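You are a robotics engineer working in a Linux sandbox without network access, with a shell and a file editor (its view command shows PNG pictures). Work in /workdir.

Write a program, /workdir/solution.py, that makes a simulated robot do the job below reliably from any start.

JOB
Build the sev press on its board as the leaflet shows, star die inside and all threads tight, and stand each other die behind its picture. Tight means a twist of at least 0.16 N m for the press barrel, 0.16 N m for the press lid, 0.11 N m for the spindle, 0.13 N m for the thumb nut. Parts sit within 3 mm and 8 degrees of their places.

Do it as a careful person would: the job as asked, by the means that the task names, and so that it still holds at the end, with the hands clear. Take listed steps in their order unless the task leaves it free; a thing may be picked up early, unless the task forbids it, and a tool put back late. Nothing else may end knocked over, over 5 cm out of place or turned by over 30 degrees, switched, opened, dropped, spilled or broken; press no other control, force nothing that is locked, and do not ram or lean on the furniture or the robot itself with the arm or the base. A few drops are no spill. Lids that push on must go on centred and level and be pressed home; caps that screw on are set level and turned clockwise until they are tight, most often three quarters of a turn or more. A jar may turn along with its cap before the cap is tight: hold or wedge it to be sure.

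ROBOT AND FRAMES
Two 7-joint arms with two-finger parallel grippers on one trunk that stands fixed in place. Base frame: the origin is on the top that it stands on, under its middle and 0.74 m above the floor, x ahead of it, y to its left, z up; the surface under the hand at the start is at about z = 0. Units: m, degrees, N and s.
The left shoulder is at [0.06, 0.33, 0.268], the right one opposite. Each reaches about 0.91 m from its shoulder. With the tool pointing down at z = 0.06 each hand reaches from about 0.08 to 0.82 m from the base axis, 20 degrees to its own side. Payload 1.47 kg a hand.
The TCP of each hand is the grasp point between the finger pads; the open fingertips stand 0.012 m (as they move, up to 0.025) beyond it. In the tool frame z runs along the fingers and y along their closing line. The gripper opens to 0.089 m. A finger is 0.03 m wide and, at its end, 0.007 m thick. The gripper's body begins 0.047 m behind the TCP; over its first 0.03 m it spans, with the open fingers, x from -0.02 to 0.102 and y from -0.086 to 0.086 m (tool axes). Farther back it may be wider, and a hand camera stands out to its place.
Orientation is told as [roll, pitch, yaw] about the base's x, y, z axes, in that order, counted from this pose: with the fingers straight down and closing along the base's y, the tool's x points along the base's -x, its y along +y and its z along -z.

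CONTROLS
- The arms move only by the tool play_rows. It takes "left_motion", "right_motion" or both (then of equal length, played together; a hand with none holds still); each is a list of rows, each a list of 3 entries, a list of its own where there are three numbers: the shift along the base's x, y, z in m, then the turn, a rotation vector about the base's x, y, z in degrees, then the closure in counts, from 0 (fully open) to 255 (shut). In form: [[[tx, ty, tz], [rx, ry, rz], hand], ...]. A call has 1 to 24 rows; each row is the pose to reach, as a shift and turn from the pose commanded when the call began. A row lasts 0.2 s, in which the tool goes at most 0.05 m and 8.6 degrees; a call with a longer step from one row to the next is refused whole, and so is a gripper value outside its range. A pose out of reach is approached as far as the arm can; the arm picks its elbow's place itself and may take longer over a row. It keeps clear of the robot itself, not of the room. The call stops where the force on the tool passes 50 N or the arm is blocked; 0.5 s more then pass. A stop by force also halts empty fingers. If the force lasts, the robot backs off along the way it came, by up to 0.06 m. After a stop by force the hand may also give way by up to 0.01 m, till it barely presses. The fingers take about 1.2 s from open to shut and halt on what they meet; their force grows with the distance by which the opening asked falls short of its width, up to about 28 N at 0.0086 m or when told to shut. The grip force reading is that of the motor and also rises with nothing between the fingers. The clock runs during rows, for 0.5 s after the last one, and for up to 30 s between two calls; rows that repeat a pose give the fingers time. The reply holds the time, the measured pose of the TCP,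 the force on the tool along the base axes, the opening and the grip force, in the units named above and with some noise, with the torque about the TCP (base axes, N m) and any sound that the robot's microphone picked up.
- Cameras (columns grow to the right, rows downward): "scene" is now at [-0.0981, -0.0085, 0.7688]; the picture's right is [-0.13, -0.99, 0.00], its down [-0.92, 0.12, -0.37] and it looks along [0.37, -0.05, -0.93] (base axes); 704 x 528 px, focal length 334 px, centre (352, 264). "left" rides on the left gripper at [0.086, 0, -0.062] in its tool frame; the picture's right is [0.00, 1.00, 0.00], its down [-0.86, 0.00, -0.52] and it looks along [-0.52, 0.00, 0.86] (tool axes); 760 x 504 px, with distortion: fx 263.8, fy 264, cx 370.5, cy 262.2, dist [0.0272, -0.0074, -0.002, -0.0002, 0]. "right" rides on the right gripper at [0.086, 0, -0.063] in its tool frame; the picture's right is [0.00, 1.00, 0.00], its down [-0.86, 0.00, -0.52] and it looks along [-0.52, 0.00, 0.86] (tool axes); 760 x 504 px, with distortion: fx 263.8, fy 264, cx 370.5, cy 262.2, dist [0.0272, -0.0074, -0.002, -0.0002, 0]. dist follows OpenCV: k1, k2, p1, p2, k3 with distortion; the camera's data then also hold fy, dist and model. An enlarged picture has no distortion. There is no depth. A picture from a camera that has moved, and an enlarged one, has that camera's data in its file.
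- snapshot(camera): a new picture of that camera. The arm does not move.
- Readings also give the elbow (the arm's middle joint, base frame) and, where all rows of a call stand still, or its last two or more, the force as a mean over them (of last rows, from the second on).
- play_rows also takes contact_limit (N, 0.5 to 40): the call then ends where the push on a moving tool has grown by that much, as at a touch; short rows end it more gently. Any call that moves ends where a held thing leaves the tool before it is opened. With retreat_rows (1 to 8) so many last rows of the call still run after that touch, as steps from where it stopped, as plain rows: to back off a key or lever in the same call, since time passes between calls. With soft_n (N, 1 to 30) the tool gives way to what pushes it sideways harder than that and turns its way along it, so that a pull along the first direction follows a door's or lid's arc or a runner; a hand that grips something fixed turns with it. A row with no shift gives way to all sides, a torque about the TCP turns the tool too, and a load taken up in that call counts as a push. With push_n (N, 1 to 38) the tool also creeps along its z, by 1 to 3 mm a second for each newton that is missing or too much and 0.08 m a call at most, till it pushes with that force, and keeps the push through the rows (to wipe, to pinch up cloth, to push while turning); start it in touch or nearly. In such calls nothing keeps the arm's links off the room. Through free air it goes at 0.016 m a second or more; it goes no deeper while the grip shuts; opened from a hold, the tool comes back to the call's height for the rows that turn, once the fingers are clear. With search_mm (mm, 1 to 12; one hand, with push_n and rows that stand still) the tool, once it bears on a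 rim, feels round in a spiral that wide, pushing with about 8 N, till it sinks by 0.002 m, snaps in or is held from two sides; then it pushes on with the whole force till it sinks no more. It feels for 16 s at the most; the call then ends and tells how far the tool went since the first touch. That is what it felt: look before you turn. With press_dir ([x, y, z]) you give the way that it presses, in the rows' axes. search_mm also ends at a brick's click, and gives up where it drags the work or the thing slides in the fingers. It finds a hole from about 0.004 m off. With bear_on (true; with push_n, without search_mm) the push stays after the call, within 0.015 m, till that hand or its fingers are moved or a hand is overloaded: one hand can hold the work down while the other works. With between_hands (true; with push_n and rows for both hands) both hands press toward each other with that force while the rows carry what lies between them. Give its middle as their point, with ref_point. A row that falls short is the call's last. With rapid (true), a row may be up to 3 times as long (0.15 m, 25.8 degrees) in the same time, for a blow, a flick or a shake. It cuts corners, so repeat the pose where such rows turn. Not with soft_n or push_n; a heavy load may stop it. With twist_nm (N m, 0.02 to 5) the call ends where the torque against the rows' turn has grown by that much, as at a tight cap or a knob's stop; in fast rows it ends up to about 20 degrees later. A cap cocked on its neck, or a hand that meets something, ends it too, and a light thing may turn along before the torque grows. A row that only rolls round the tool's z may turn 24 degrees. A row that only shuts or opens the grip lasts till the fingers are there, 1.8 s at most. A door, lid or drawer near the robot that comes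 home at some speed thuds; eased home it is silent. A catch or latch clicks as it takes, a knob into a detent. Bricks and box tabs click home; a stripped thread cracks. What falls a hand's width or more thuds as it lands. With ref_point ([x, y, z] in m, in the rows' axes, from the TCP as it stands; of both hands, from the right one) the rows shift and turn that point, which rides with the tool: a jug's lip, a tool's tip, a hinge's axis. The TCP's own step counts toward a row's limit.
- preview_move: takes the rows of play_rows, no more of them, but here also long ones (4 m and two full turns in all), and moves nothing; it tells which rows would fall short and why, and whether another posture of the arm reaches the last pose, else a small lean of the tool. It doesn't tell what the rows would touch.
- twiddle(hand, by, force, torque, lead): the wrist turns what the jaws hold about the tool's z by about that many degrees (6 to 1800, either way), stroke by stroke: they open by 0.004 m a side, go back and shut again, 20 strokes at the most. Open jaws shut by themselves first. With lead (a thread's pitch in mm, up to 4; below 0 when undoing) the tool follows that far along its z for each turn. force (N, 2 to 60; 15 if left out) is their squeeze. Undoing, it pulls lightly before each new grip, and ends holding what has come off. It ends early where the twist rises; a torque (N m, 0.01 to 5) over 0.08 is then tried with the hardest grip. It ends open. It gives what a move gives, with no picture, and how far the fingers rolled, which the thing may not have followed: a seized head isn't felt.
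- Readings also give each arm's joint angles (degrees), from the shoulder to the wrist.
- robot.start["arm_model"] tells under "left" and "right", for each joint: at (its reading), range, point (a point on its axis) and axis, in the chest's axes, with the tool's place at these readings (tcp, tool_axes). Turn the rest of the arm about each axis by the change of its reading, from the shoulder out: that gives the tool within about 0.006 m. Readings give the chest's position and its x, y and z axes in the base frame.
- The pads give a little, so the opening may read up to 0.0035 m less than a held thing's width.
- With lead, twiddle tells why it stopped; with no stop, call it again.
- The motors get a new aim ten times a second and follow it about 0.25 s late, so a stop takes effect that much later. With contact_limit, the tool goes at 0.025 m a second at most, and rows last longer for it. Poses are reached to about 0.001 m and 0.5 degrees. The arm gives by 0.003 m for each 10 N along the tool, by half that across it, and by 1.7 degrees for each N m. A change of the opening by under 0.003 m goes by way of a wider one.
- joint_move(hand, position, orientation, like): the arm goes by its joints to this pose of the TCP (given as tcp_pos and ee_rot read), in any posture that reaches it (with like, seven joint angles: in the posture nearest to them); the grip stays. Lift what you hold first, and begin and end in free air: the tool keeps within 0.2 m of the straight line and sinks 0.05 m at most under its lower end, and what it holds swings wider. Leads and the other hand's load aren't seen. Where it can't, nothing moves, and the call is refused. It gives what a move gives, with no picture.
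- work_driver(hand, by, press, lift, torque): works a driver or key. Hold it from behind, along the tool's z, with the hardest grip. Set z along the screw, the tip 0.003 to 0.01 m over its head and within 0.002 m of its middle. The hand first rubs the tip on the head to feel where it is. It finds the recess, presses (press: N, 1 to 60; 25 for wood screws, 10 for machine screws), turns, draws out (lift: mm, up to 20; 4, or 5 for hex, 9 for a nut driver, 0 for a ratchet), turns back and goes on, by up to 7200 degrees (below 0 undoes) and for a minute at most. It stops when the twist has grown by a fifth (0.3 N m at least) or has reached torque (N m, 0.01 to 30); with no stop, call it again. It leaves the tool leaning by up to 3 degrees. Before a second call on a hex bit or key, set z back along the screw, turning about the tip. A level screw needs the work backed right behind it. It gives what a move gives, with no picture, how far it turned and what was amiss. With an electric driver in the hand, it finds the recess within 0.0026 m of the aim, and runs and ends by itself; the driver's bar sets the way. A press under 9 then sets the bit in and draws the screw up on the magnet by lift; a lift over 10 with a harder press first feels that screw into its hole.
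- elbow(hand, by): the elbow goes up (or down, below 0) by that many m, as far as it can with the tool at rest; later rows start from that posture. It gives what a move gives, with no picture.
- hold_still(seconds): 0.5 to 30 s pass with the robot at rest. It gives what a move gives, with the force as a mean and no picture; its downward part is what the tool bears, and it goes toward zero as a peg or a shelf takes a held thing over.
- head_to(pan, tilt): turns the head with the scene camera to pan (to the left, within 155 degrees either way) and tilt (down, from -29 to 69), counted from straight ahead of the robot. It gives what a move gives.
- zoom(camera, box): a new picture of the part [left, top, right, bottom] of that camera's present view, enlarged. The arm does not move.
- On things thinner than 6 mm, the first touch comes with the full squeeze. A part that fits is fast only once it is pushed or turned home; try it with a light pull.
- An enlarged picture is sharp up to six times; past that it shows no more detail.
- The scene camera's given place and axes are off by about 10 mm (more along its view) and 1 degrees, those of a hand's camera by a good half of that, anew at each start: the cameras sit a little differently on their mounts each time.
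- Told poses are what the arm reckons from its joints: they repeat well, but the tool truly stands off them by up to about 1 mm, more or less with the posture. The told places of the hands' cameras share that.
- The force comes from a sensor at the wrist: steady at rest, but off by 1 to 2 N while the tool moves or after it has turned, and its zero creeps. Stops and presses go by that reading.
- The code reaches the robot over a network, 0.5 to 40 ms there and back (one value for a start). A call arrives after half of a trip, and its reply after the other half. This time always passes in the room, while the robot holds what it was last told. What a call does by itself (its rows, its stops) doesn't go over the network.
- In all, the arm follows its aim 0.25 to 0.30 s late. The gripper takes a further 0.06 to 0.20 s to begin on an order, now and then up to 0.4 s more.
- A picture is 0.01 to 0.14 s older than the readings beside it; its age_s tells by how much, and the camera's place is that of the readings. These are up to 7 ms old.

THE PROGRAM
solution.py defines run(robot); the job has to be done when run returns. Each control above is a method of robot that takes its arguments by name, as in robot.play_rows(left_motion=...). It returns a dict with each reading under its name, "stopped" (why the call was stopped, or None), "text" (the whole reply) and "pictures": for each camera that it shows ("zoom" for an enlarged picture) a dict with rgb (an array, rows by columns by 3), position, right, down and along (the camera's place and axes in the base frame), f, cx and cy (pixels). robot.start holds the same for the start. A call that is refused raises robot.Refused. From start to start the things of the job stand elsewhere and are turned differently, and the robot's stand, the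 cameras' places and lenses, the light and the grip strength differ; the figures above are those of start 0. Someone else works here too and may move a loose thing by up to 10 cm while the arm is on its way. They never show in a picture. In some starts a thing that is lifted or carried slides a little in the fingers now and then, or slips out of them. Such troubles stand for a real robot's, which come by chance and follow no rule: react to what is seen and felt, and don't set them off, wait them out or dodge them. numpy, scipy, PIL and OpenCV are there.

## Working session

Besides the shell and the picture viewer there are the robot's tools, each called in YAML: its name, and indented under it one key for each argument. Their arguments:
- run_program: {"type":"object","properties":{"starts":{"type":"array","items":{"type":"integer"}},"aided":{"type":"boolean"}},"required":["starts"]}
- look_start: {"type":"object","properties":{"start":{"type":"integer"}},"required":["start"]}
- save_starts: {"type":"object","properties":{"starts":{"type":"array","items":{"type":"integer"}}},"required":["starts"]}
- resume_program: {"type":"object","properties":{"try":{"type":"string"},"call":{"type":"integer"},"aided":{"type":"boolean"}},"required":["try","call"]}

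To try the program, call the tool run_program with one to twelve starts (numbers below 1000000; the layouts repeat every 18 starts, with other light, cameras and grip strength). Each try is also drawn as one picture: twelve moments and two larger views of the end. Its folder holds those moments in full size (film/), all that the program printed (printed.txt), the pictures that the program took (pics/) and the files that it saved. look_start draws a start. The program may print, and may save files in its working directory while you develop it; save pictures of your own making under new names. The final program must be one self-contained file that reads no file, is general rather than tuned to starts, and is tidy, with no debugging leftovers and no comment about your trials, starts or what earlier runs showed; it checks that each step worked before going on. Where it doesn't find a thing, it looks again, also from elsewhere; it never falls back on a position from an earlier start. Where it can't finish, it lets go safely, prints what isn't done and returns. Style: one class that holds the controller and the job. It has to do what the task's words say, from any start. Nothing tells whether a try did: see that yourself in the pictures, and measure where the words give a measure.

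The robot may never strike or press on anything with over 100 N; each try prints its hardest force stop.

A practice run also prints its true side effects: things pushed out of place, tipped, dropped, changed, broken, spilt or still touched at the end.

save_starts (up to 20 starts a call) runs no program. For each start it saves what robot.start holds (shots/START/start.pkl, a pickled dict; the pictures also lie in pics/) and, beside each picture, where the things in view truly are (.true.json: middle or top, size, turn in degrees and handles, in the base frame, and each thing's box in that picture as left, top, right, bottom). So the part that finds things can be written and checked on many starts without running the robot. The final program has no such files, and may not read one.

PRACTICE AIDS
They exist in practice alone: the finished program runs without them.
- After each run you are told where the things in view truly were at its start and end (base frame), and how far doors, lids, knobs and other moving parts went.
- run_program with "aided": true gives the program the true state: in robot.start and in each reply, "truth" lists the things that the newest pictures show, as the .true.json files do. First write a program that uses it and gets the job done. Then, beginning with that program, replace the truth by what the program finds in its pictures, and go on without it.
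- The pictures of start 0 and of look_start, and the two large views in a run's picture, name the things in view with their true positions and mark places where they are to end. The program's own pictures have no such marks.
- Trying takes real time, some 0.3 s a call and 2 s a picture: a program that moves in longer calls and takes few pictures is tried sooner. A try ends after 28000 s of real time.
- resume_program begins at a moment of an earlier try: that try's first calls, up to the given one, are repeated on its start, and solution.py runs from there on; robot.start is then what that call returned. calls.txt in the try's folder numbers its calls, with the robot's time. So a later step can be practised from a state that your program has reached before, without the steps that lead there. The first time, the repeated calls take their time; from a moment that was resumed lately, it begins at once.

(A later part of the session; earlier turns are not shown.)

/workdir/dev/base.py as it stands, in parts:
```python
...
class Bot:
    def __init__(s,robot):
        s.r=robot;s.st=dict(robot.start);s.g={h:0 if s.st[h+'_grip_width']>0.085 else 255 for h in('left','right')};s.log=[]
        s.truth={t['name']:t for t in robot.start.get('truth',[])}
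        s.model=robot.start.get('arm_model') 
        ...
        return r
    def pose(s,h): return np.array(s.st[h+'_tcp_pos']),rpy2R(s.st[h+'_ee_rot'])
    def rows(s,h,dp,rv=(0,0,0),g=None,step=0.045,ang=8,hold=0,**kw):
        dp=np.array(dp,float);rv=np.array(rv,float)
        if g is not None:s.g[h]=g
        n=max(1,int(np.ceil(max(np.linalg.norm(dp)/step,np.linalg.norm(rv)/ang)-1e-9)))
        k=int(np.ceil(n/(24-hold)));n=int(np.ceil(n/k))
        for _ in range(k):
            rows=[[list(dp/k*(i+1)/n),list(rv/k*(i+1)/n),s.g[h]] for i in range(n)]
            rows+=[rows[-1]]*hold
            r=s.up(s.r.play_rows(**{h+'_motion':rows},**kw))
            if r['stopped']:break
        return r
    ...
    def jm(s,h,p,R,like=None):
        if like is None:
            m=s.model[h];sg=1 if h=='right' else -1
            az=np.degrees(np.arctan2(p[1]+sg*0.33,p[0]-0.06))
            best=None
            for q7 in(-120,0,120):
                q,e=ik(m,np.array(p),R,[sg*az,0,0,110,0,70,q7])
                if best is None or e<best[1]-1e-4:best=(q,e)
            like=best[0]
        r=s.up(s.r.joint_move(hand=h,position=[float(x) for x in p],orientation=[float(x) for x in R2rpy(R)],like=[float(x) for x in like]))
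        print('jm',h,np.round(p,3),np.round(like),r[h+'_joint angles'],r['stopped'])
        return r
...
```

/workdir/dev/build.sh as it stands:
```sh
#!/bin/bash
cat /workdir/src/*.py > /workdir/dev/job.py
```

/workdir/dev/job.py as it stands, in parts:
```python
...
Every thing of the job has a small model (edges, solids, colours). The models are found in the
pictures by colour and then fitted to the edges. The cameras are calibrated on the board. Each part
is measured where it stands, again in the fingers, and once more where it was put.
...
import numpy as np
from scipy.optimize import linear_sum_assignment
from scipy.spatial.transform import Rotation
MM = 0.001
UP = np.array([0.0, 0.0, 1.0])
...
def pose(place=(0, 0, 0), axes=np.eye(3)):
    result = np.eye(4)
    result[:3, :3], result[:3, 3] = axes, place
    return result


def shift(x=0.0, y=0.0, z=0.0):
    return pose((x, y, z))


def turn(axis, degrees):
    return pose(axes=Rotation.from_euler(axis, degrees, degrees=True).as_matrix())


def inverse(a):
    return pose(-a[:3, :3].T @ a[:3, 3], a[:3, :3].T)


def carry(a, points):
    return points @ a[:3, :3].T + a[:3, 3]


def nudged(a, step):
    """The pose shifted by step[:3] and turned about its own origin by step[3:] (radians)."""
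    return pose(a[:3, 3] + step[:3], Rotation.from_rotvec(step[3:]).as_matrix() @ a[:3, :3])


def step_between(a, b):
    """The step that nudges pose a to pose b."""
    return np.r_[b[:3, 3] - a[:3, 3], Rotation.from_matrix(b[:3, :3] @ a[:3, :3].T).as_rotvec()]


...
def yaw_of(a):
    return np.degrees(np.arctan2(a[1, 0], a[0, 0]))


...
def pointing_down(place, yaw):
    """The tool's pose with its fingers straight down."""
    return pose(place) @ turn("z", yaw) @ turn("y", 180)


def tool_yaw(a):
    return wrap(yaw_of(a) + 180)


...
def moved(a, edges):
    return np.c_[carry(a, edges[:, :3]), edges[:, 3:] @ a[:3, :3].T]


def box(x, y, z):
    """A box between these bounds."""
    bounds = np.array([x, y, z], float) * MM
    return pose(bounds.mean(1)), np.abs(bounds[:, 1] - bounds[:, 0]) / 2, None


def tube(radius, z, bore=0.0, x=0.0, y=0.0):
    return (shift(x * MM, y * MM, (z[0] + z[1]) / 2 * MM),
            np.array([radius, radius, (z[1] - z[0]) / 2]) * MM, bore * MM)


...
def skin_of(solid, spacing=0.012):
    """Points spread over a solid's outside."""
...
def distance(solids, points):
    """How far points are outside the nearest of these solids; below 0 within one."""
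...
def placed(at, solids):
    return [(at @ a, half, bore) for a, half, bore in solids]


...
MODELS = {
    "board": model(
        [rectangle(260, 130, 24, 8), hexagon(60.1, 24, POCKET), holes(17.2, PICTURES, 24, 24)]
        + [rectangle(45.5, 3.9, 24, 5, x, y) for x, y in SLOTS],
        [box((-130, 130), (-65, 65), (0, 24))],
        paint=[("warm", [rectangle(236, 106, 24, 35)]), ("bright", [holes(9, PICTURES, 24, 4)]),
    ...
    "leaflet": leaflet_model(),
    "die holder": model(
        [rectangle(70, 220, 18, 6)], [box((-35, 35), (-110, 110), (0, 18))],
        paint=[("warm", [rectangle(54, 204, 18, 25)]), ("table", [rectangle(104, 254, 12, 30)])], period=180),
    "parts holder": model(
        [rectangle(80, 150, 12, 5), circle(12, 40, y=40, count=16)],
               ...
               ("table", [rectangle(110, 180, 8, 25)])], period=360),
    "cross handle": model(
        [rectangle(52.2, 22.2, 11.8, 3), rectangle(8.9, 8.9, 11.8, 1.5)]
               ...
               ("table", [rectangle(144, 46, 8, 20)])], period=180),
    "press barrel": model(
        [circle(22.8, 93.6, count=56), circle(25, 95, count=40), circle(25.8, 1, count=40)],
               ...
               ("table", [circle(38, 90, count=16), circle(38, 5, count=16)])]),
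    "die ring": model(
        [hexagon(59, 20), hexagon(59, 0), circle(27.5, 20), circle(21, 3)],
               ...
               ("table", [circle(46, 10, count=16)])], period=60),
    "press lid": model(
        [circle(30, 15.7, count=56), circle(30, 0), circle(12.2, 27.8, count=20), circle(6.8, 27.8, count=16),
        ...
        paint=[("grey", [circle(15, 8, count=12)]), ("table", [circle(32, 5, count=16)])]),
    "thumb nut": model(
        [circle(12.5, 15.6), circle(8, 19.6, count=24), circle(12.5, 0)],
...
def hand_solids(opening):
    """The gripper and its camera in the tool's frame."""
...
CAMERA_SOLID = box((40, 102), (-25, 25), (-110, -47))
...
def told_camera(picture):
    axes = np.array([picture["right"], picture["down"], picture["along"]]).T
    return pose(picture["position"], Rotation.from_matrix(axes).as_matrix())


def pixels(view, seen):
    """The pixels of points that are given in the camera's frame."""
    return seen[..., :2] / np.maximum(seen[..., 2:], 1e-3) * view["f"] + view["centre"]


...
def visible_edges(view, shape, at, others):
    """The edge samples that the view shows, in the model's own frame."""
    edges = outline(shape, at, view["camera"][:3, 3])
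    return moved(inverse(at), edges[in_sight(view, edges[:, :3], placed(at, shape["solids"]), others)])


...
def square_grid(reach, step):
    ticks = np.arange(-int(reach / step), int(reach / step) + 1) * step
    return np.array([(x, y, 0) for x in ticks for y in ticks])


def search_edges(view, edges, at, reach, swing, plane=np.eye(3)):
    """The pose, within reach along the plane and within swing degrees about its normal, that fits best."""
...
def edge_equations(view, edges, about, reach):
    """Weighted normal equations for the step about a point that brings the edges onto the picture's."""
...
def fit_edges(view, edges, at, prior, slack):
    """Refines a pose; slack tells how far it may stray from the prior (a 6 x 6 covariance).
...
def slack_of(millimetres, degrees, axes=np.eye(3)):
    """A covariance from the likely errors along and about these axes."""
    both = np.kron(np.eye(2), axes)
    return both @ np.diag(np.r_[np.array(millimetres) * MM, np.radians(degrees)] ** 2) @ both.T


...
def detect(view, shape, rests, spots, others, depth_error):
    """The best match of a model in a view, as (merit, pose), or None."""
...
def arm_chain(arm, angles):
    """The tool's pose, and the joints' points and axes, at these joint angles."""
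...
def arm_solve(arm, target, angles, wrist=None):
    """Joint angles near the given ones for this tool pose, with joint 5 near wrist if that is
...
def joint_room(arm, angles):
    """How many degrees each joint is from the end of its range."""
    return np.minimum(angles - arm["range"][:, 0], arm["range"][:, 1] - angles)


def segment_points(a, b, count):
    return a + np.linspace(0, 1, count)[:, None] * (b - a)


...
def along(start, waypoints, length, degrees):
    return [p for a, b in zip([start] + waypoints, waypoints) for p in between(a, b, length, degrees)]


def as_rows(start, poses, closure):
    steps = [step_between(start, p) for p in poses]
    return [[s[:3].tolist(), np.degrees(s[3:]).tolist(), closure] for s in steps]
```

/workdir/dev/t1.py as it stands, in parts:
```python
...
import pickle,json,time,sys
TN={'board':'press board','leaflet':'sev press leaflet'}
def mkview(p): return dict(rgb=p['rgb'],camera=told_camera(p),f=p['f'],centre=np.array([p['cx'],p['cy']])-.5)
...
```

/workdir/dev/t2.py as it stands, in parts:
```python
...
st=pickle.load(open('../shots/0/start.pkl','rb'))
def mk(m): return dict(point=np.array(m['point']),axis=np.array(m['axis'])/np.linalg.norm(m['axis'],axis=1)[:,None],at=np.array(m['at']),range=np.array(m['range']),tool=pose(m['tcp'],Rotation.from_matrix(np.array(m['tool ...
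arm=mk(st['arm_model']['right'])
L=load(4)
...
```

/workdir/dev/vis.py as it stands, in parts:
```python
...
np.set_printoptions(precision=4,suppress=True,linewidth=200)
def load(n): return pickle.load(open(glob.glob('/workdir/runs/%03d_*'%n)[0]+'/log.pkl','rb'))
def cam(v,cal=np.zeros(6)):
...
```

```bash
cd /workdir/src; cat > e_controller.py <<'E'
# ---------------------------------------------------------------- the job

HANDS = ("left", "right")
SIDE = {"left": 1, "right": -1}
BODY = [tube(66, (0, 335), x=60, y=y) for y in (330, -330)] + [tube(52, (0, 130)), box((-130, 62), (-32, 32), (100, 900))]
LOOSE = ("cross handle", "press barrel", "die ring", "press lid", "piston", "thumb nut")
FIXTURES = ("board", "leaflet", "die holder", "parts holder")
SHUT = 255
HIGH = 0.35
FOUND = 0.55
RESTING = slack_of((4, 4, 0.6), (0.2, 0.2, 4))


class SevPress:
    """The controller of the two arms and the job that it does."""

    def __init__(self, robot):
        self.robot = robot
        self.readings = dict(robot.start)
        self.arms = {hand: self.arm_model(hand) for hand in HANDS}
        self.aim = {hand: self.tool(hand) for hand in HANDS}
        self.closure = dict.fromkeys(HANDS, 0)
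        self.lens = {name: dict(f=p["f"], centre=np.array([p["cx"], p["cy"]]), size=np.array(p["rgb"].shape[1::-1]))
                     for name, p in robot.start["pictures"].items()}
        self.mount = {hand: inverse(self.tool(hand)) @ told_camera(robot.start["pictures"][hand]) for hand in HANDS}
        self.head = told_camera(robot.start["pictures"]["scene"])
        self.correction = {name: np.eye(4) for name in self.lens}
        self.things = {}
        self.held = {}
        self.slot = {}
        self.built = []

    # ---- readings

    def call(self, control, **arguments):
        reply = getattr(self.robot, control)(**arguments)
        self.readings.update(reply)
        return reply

    def arm_model(self, hand):
        told = self.readings["arm_model"][hand]
        arm = {key: np.array(told[key], float) for key in ("point", "axis", "at", "range")}
        arm["axis"] /= np.linalg.norm(arm["axis"], axis=1)[:, None]
        arm["tool"] = pose(told["tcp"], Rotation.from_matrix(np.array(told["tool_axes"]).T).as_matrix())
        arm["chest"] = pose(self.readings["chest position"])
        return arm

    def tool(self, hand):
        return pose(self.readings[hand + "_tcp_pos"]) @ turn("xyz", self.readings[hand + "_ee_rot"]) @ turn("y", 180)

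    def angles(self, hand):
        return np.array(self.readings[hand + "_joint angles"])

    def opening(self, hand):
        return self.readings[hand + "_grip_width"]

    def solids(self, without=()):
        """The robot's own columns and all things that stand somewhere."""
        return BODY + [solid for name, at in self.things.items() if name not in without
                       for solid in placed(at, MODELS[name]["solids"])]

    # ---- moving

    def play(self, hand, poses, **options):
        """Plays these poses as rows, and gives the reason if it was stopped on the way."""
        for first in range(0, len(poses), 24):
            part = poses[first:first + 24]
            reply = self.call("play_rows", **{hand + "_motion": as_rows(self.aim[hand], part, self.closure[hand])}, **options)
            self.aim[hand] = self.tool(hand) if reply["stopped"] or "push_n" in options else part[-1]
            if reply["stopped"]:
                return reply["stopped"]
        return None

    def move(self, hand, *waypoints, length=0.035, rest=2, **options):
        poses = along(self.aim[hand], list(waypoints), length, 8.4)
        return self.play(hand, poses + poses[-1:] * rest, **options)

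    def lift(self, hand, height, length=0.02):
        return self.move(hand, shift(z=height) @ self.aim[hand], length=length)

    def grip(self, hand, opening):
        self.closure[hand] = int(np.clip(round(SHUT * (1 - opening / 0.0893)), 0, SHUT))
        self.play(hand, [self.aim[hand]] * 2)

    def hand_skin(self, hand, opening):
        """Points on the hand and on what it holds, in the tool's frame."""
        points = [skin_of(solid, 0.014) for solid in hand_solids(opening) + [CAMERA_SOLID]]
        if hand in self.held:
            name, at = self.held[hand]
            points.append(carry(at, MODELS[name]["skin"]))
        return np.vstack(points)

    @staticmethod
    def clearance(skin, poses, solids):
        points = np.vstack([carry(p, skin) for p in poses])
        hubs = np.array([carry(p, skin.mean(0)) for p in poses])
        reach = np.linalg.norm(skin - skin.mean(0), axis=1).max() + 0.03
        return min(0.03, distance([s for s in solids if distance([s], hubs).min() < reach], points).min())

    def follow(self, hand, angles, waypoints):
        """The joint angles at the end of these waypoints, or None if the arm can't go through them."""
        arm, room = self.arms[hand], placed(self.things.get("leaflet", shift(z=-9)), MODELS["leaflet"]["solids"])
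        needed = np.minimum([5, 3, 5, 2, 5, 5, 12], joint_room(arm, angles) - 1)
        for p in along(arm_chain(arm, angles)[0], waypoints, 0.04, 20):
            angles = arm_solve(arm, p, angles)
            if angles is None or (joint_room(arm, angles) < needed).any() or angles[3] < 25:
                return None
            joints = arm_chain(arm, angles)[1]
            if distance(room, np.vstack([segment_points(joints[3], joints[4], 6), joints[6]])).min() < 0.06:
                return None
        return angles

    def in_reach(self, hand, waypoints):
        poses = along(self.aim[hand], waypoints, 0.3, 90)[:24]
        return "every row is in reach" in self.call("preview_move", **{hand + "_motion": as_rows(self.aim[hand], poses, 0)})["text"]

    def route(self, hand, start, angles, target, then=()):
        """Waypoints (up, across, down) to the target, clear of all things, from which the arm can
        go on through the poses `then`; None if there are none."""
        skin, solids = self.hand_skin(hand, self.opening(hand)), self.solids()
        spin_step = step_between(start, target)[3:]
        angle = np.linalg.norm(spin_step)
        spins = [spin_step] + ([spin_step * (1 - 2 * np.pi / angle)] if angle > 0.5 else [])
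        near = np.linalg.norm(target[:2, 3] - start[:2, 3]) < 0.01 and angle < 0.1
        for detour, spin_step in itertools.product((0, 0.12), spins):
            for extra in (0, 0.025, 0.05, 0.08, 0.12, 0.17, 0.23, 0.3):
                height = max(start[2, 3], target[2, 3]) + extra
                a, b = np.r_[start[:2, 3], height], np.r_[target[:2, 3], height]
                across = [nudged(pose(a + (b - a) * k + [detour * np.sin(np.pi * k), 0, 0], start[:3, :3]),
                                 np.r_[0, 0, 0, spin_step * k]) for k in np.linspace(0, 1, 5)]
                if near or self.clearance(skin, along(across[0], across, 0.03, 15), solids) > 0.015:
                    if self.follow(hand, angles, across + [target, *then]) is not None:
                        return across + [target]
                    break
        return None

    def homes(self, hand):
        """Poses with postures, high over the table, from which the arm sets out: one with the wrist
        inside the tool, and two with it outside, for things close to the shoulder."""
        arm, side = self.arms[hand], SIDE[hand]
        park = pointing_down((0.34, side * 0.46, HIGH), 180 + side * 25)
        homes = [(park, arm_solve(arm, park, [-25, -30, 0, 130, 0, 80, 0], 0))]
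        for wrist in (160, -160):
            angles = np.array([wrist / 8, -20, -wrist / 8, 131, wrist, -67, 0])
            at = arm_chain(arm, angles)[0]
            at = pointing_down(np.r_[at[:2, 3], HIGH], tool_yaw(at))
            homes.append((at, arm_solve(arm, at, angles, wrist)))
        return homes

    def rise(self, hand):
        """Takes the hand straight up over everything, or up and toward its shoulder."""
        start = self.aim[hand]
        inward = np.array([0.36, SIDE[hand] * 0.33, 0]) - start[:3, 3] * [1, 1, 0]
        for share in (0, 0.3, 0.6, 1):
            waypoints = [shift(z=max(0, 0.2 - start[2, 3])) @ start, pose(inward * share + max(0, HIGH - start[2, 3]) * UP) @ start]
            if self.in_reach(hand, waypoints):
                break
        if start[2, 3] < HIGH - 0.01:
            self.move(hand, *waypoints, length=0.045, rest=0)

    def go_home(self, hand, home):
        at, angles = home
        if np.abs(self.angles(hand) - angles).max() > 8:
            self.rise(hand)
            self.call("joint_move", hand=hand, position=at[:3, 3].tolist(), like=angles.tolist(),
                      orientation=Rotation.from_matrix((at @ turn("y", 180))[:3, :3]).as_euler("xyz", degrees=True).tolist())
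            self.aim[hand] = self.tool(hand)

    def park(self, hand):
        self.go_home(hand, self.homes(hand)[0])

    def travel(self, options):
        """Goes to the first of these (hand, target, poses to go on through) that can be reached, by way
        of a home if need be. Gives its number, or None."""
        for home in (None, 0, 1, 2):
            for number, (hand, target, then) in enumerate(options):
                start, angles = (self.aim[hand], self.angles(hand)) if home is None else self.homes(hand)[home]
                waypoints = self.route(hand, start, angles, target, then)
                if waypoints is None:
                    continue
                self.park(HANDS[1 - HANDS.index(hand)])
                if home is not None:
                    try:
                        self.go_home(hand, (start, angles))
                    except self.robot.Refused:
                        continue
                if self.in_reach(hand, waypoints + list(then)):
                    stopped = self.move(hand, *waypoints, length=0.03 if hand in self.held else 0.045, rest=3)
                    if stopped:
                        raise RuntimeError(f"the {hand} arm was stopped on its way: {stopped}")
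                    return number
        return None

    # ---- seeing

    def look(self, camera, point=None, radius=None, part=(0, 0, 1, 1)):
        """An enlarged view of what lies within radius of a point, or of a part of the camera's picture."""
        lens = self.lens[camera]
        frame = np.array(part) * np.tile(lens["size"], 2)
        if point is not None:
            told = self.head if camera == "scene" else self.tool(camera) @ self.mount[camera]
            seen = carry(inverse(told @ self.correction[camera]), point)
            half = lens["size"] / 2 * np.clip(2 * lens["f"] * radius * np.linalg.norm(seen) / seen[2] ** 2 / lens["size"][1], 1 / 6, 1)
            middle = np.clip(pixels(lens, seen), half, lens["size"] - half)
            frame = np.r_[middle - half, middle + half]
        picture = self.call("zoom", camera=camera, box=[round(v) for v in frame])["pictures"]["zoom"]
        told = told_camera(picture)
        view = dict(name=camera, rgb=picture["rgb"], f=picture["f"], centre=np.array([picture["cx"], picture["cy"]]) - 0.5,
                    told=told, camera=told @ self.correction[camera], hands=[])
        if camera == "scene":
            self.head = told
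        else:
            view["tool"] = told @ inverse(self.mount[camera])
        for hand in HANDS:
            tool = view["tool"] if hand == camera else self.tool(hand)
            view["hands"] += placed(tool, hand_solids(self.opening(hand)))
        return view

    def occluders(self, view, name):
        solids = self.solids(without=[name]) + view["hands"]
        for hand, (held, at) in self.held.items():
            if held != name:
                solids += placed(view.get("tool", self.tool(hand)) @ at, MODELS[held]["solids"])
        return solids

    def measure(self, view, name, guess, reach, swing=0, slack=RESTING, plane=np.eye(3)):
        """Fits a thing near a guessed pose. Gives the pose and the share of its edges that were seen."""
        shape, others = MODELS[name], self.occluders(view, name)
        at, share = guess, 0
        for searched in (False, True):
            edges = visible_edges(view, shape, at, others)
            if len(edges) < 20:
                return guess, 0
            if searched:
                at, share = fit_edges(view, edges, at, at, slack)
            else:
                at = search_edges(view, edges, at, reach, swing, plane)
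        return at, share

    def search(self, views, names, near=None):
        """Finds these things in the views, the clearest first; near limits it to (point, radius)."""
        found = []
        for name, view in itertools.product(names, views):
            shape = MODELS[name]
            centre, radius = near or ((0.3, 0, 0), 0.7)
            spots = square_grid(radius, np.clip(shape["radius"] / 8, 0.004, 0.01)) + np.r_[centre[:2], 0]
            spots = spots[(spots[:, 0] > -0.15) & (spots[:, 0] < 0.78)]
            match = detect(view, shape, [(np.eye(4), shape["period"])], spots, self.occluders(view, name),
                           1.5 if self.slot else 8)
            if match and match[0] > (0.4 if name == "leaflet" else 0.5):
                found.append((*match, name))
        for merit, at, name in sorted(found, key=lambda item: -item[0]):
            if name not in self.things and distance(self.solids(), carry(at, MODELS[name]["skin"] * 0.8) + 2 * MM * UP).min() > 0:
                self.things[name] = at

    def survey(self, names):
        """Looks over the table for these things: from the head and the parked hands, then from elsewhere."""
        for name in names:
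            self.things.pop(name, None)
        for hand in HANDS:
            self.park(hand)
        views = [self.look("scene", np.array([0.3, y, 0]), 0.32) for y in (0.25, -0.25)]
        views += [self.look(hand, np.array([0.25, SIDE[hand] * 0.4, 0]), 0.2) for hand in HANDS]
        for _ in range(2):
            self.search(views, [name for name in names if name not in self.things])
        for (x, y, yaw), hand in itertools.product(((0.25, 0.12, 180), (0.4, 0.25, 90), (0.2, 0.55, 270), (0.42, 0.45, 0)), HANDS):
            missing = [name for name in names if name not in self.things]
            if missing and self.travel([(hand, pointing_down((x, SIDE[hand] * y, 0.32), SIDE[hand] * yaw), [])]) is not None:
                self.search([self.look(hand, part=(0.12, 0, 0.88, 0.76))], missing)
        missing = [name for name in names if name not in self.things]
        if missing:
            raise RuntimeError("can't find the " + ", ".join(missing))

    def adjust(self, views, board_slack):
        """Corrects a camera's place on its mount, and the board's pose, by views of the board."""
        camera, board, sightings = views[0]["name"], self.things["board"], []
        for view in views:
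            at, _ = self.measure(view, "board", board, 0.035, 5, slack_of((20, 20, 20), (2, 2, 3)))
            at, share = self.measure(view, "board", at, 0.002, 0, slack_of((20, 20, 20), (2, 2, 3)))
            if share > FOUND:
                edges = moved(at, visible_edges(view, MODELS["board"], at, self.occluders(view, "board")))
                spread = np.linalg.inv(edge_equations(view, edges, at[:3, 3], 2)[0]) + slack_of([0.25] * 3, [0.04] * 3)
                sightings.append((view["told"], inverse(view["camera"]) @ at, np.linalg.inv(np.linalg.cholesky(spread))))
        if len(sightings) < min(len(views), 3):
            return False

        def misses(x):
            return np.concatenate([weight @ step_between(nudged(board, x[6:]), told @ nudged(np.eye(4), x[:6]) @ seen)
                                   for told, seen, weight in sightings]
                                  + [x[:6] / ([0.01] * 3 + [0.02] * 3), x[6:] / np.sqrt(np.diag(board_slack))])

        result = least_squares(misses, np.zeros(12), x_scale=0.001)
        if np.abs(result.fun).max() > 6:
            return False
        self.correction[camera] = nudged(np.eye(4), result.x[:6])
        self.things["board"] = nudged(board, result.x[6:])
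        return True

    def calibrate(self, hand):
        """Views the board from three sides to learn where the hand's camera truly sits."""
        for _ in range(3):
            board = self.things["board"]
            self.things["board"] = shift(*board[:2, 3]) @ turn("z", yaw_of(board))
            middle, views = np.r_[board[:2, 3], 0.024], []
            outward = np.degrees(np.arctan2(middle[1] - SIDE[hand] * 0.33, middle[0] - 0.06)) + 180
            for yaw in (-90, 0, 90):
                options = [(hand, pointing_down(middle + [-back, 0, 0.17], outward + yaw), []) for back in (0, 0.04, 0.08)]
                options = [o for o in options if self.clearance(self.hand_skin(hand, 0.089), [o[1]], self.solids()) > 0.02]
                if self.travel(options) is not None:
                    views.append(self.look(hand, middle, 0.125))
            if len(views) == 3 and self.adjust(views, slack_of((30, 30, 0.01), (0.01, 0.01, 5))):
                return
            self.survey(["board"])
        raise RuntimeError(f"can't calibrate the {hand} camera")

E
sed -i 's/import linear_sum_assignment/import least_squares, linear_sum_assignment/' a_geometry.py
cat > f_job.py <<'E'
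    # ---- the job

    def prepare(self):
        self.call("head_to", pan=0, tilt=62)
        self.head = self.look("scene")["told"]
        self.survey(["board", "leaflet"])
        for hand in HANDS:
            self.calibrate(hand)
        self.park("right")
        self.adjust([self.look("scene", self.things["board"][:3, 3], 0.14)], slack_of([0.1] * 3, [0.02] * 3))
        self.slot = {"x": 1}
        self.survey(FIXTURES[1:] + LOOSE)
E
cd ../dev; ./build.sh; cat > harness.py <<'E'
import sys,os,time,pickle,functools,traceback,glob
import numpy as np,cv2
import job
from job import *
np.set_printoptions(precision=4,suppress=True,linewidth=200)
def ps(a):
    a=np.asarray(a);z=a[:3,2]
    return '(%.1f %.1f %.1f y%.1f t%.1f,%.1f)'%(*(a[:3,3]*1000),yaw_of(a),*np.degrees(np.arcsin(np.clip(z[:2],-1,1))))
def fmt(x):
    if isinstance(x,np.ndarray): return ps(x) if x.shape==(4,4) else (str(x) if x.size<8 else '..')
    if isinstance(x,dict): return 'v%s'%x.get('id') if 'rgb' in x else '{..}'
    if isinstance(x,(list,tuple)): return '['+' '.join(fmt(y) for y in x[:4])+(' +%d'%(len(x)-4) if len(x)>4 else '')+']'
    if isinstance(x,(float,np.floating)): return '%.4g'%x
    return str(x)
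class Proxy:
    def __init__(s,r,n=0): s._r=r;s.n=n;s.start=r.start;s.Refused=r.Refused
    def __getattr__(s,k):
        def f(**kw):
            s.n+=1
            try: r=getattr(s._r,k)(**kw)
            except s.Refused as e: log(f'  #{s.n} {k} REFUSED {e}');raise
            if k in('zoom','snapshot'): return r
            if k=='preview_move':
                if 'every row' not in r['text']: log(f'  #{s.n} preview',r['text'])
                return r
            h=kw.get('hand') or ('left' if 'left_motion' in kw else 'right' if 'right_motion' in kw else getattr(s,'h','left'));s.h=h
            o={a:b for a,b in kw.items() if not a.endswith('_motion') and a not in('hand','like','position','orientation')}
            m=kw.get(h+'_motion');extra=[l for l in r['text'].split('\n') if not l.startswith(('clock','left_','right_','chest','head pan','left joints allow','right joints allow'))]
            log(f"  #{s.n} t{r['clock']} {k[:5]} {h[0]}{len(m) if m else ''} {o or ''} p{np.round(np.array(r[h+'_tcp_pos'])*1000,1).tolist()} r{r[h+'_ee_rot']} F{r.get(h+'_mean force',r[h+'_contact_force'])} Tz{r[h+'_ft_torque'][2]} w{r[h+'_grip_width']*1000:.1f}/{r[h+'_gripper_force']} q{[round(x) for x in r[h+'_joint angles']]}",*extra)
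            return r
        return f
OUT=None;T0=time.time()
def log(*a): print(*a,file=OUT,flush=True)
QUIET={'call','arm_model','tool','angles','opening','solids','play','move','lift','grip','hand_skin','clearance','follow','in_reach','route','homes','occluders','look','park','go_home','rise','where','seat','force'}
STATE=['aim','closure','lens','mount','head','correction','things','held','slot','built','arms']
class Dev(SevPress):
    def __init__(s,robot,resume=None):
        global OUT;OUT=open('out.txt','w');os.makedirs('v',exist_ok=True);s.nv=0;s.depth=0
        if resume is None: SevPress.__init__(s,Proxy(robot))
        else:
            s.__dict__.update(pickle.load(open(glob.glob('/workdir/runs/%03d_*'%resume[0])[0]+'/cp_%d.pkl'%resume[1],'rb')));s.robot=Proxy(robot,resume[1])
        s.truth={t['name']:t for t in robot.start.get('truth',[])}
    def checkpoint(s,tag=''):
        d={k:v for k,v in s.__dict__.items() if k not in('robot','depth')};d['readings']={k:v for k,v in s.readings.items() if k!='pictures'}
        pickle.dump(d,open('cp_%d.pkl'%s.robot.n,'wb'));log('CHECKPOINT',s.robot.n,tag,'real %.0f'%(time.time()-T0))
    def look(s,*a,**k):
        v=SevPress.look(s,*a,**k);s.nv+=1;v['id']=s.robot.n
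        for t in s.readings.get('truth',[]) or []: s.truth[t['name']]=t
        d={k:x for k,x in v.items() if k!='rgb'};d.update(things=dict(s.things),held=dict(s.held),truth=dict(s.truth))
        pickle.dump(d,open('v/%d.pkl'%v['id'],'wb'))
        return v
    def report(s):
        for n,at in s.things.items():
            t=s.truth.get({'board':'press board','leaflet':'sev press leaflet'}.get(n,n))
            log('   ',n,ps(at),(t['centre'],t['yaw'],t['tilt'],t['foot_top_z']) if t else '')
def wrapm(name,f):
    @functools.wraps(f)
    def g(s,*a,**k):
        n0=s.robot.n;leaf=name in('measure','search','adjust')
        if not leaf: log(' '*s.depth+'>',name,*[fmt(x) for x in a],*[f'{p}={fmt(x)}' for p,x in k.items()])
        s.depth+=1
        try: r=f(s,*a,**k)
        finally: s.depth-=1
        if leaf: log(' '*s.depth+'=',name,*[fmt(x) for x in a[:3]],'->',fmt(r))
        elif r is not None: log(' '*s.depth+'<',name,fmt(r))
        return r
    return g
for name,f in list(vars(SevPress).items()):
    if callable(f) and not isinstance(f,staticmethod) and not name.startswith('_') and name not in QUIET: setattr(Dev,name,wrapm(name,f))
_detect=job.detect
def detect_logged(view,shape,*a):
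    r=_detect(view,shape,*a)
    if r and OUT: log('      detect',fmt(view),[n for n,m in MODELS.items() if m is shape][0],fmt(r))
    return r
job.detect=detect_logged
def guarded(f):
    def g(robot):
        try: f(robot)
        except Exception: log(traceback.format_exc());print(traceback.format_exc()[-600:])
        log('real %.0f'%(time.time()-T0))
    return g
def loadview(run,i):
    d=glob.glob('/workdir/runs/%03d_*'%run)[0];v=pickle.load(open(f'{d}/v/{i}.pkl','rb'))
    v['rgb']=cv2.imread(f'{d}/pics/{i:03d}_zoom.png')[...,::-1].copy();return v
E
cat > ../solution.py <<'E'
import sys; sys.path.insert(0,'/workdir/dev')
from harness import *
@guarded
def run(robot):
    s=Dev(robot); s.prepare(); s.report(); s.checkpoint()
    for k,c in s.correction.items(): log(k,step_between(np.eye(4),c))
E
python3 - <<'E'
from harness import *
import types
st=pickle.load(open('../shots/0/start.pkl','rb'))
s=SevPress(types.SimpleNamespace(start=st))
for h in HANDS:
    for a,q in s.homes(h): print(h,ps(a),q)
E
```

```text
left (340.0 460.0 350.0 y25.0 t-0.0,-0.0) [-24.9566 -32.7329   0.02   126.6394   0.0152  86.1007   0.0659]
left (296.7 413.1 350.0 y171.2 t0.0,-0.0) [ 32.6816 -20.3204 -37.0625 112.5994 167.8428 -83.9897 -10.1246]
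left (296.7 247.1 350.0 y-171.2 t0.0,0.0) [ -32.6911  -20.3214   37.0679  112.6012 -167.846   -83.9913   10.1197]
right (340.0 -460.0 350.0 y-25.0 t-0.0,0.0) [-24.9552 -32.7499   0.0303 126.6499   0.0132  86.0991   0.0818]
right (296.7 -413.0 350.0 y-171.2 t0.0,0.0) [ 32.6431 -20.3044 -37.0396 112.5933 167.8566 -83.9957 -10.1442]
right (296.8 -246.9 350.0 y171.2 t0.0,-0.0) [ -32.7216  -20.3152   37.0995  112.5875 -167.8486  -84.002    10.1263]
```

```bash
cd /workdir; ls; ls src dev runs; wc -l src/*.py dev/*.py; cat solution.py
```

```text
dev
pics
runs
shots
solution.py
src
start0
dev:
__pycache__
base.py
build.sh
cal.pkl
harness.py
job.py
m1.py
m2.py
m3.py
m4.py
m5.py
mont.py
t1.py
t2.py
vis.py

runs:
002_start0
003_start0
004_start0
005_start15
006_start6

src:
a_geometry.py
b_models.py
c_vision.py
d_arm.py
e_controller.py
f_job.py
    74 src/a_geometry.py
   207 src/b_models.py
   232 src/c_vision.py
    61 src/d_arm.py
   315 src/e_controller.py
    12 src/f_job.py
    80 dev/base.py
    84 dev/harness.py
   901 dev/job.py
    19 dev/m1.py
    33 dev/m2.py
    26 dev/m3.py
    31 dev/m4.py
    23 dev/m5.py
    12 dev/mont.py
    17 dev/t1.py
    20 dev/t2.py
    64 dev/vis.py
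  2211 total
import sys; sys.path.insert(0,'/workdir/dev')
from harness import *
@guarded
def run(robot):
    s=Dev(robot); s.prepare(); s.report(); s.checkpoint()
    for k,c in s.correction.items(): log(k,step_between(np.eye(4),c))
```

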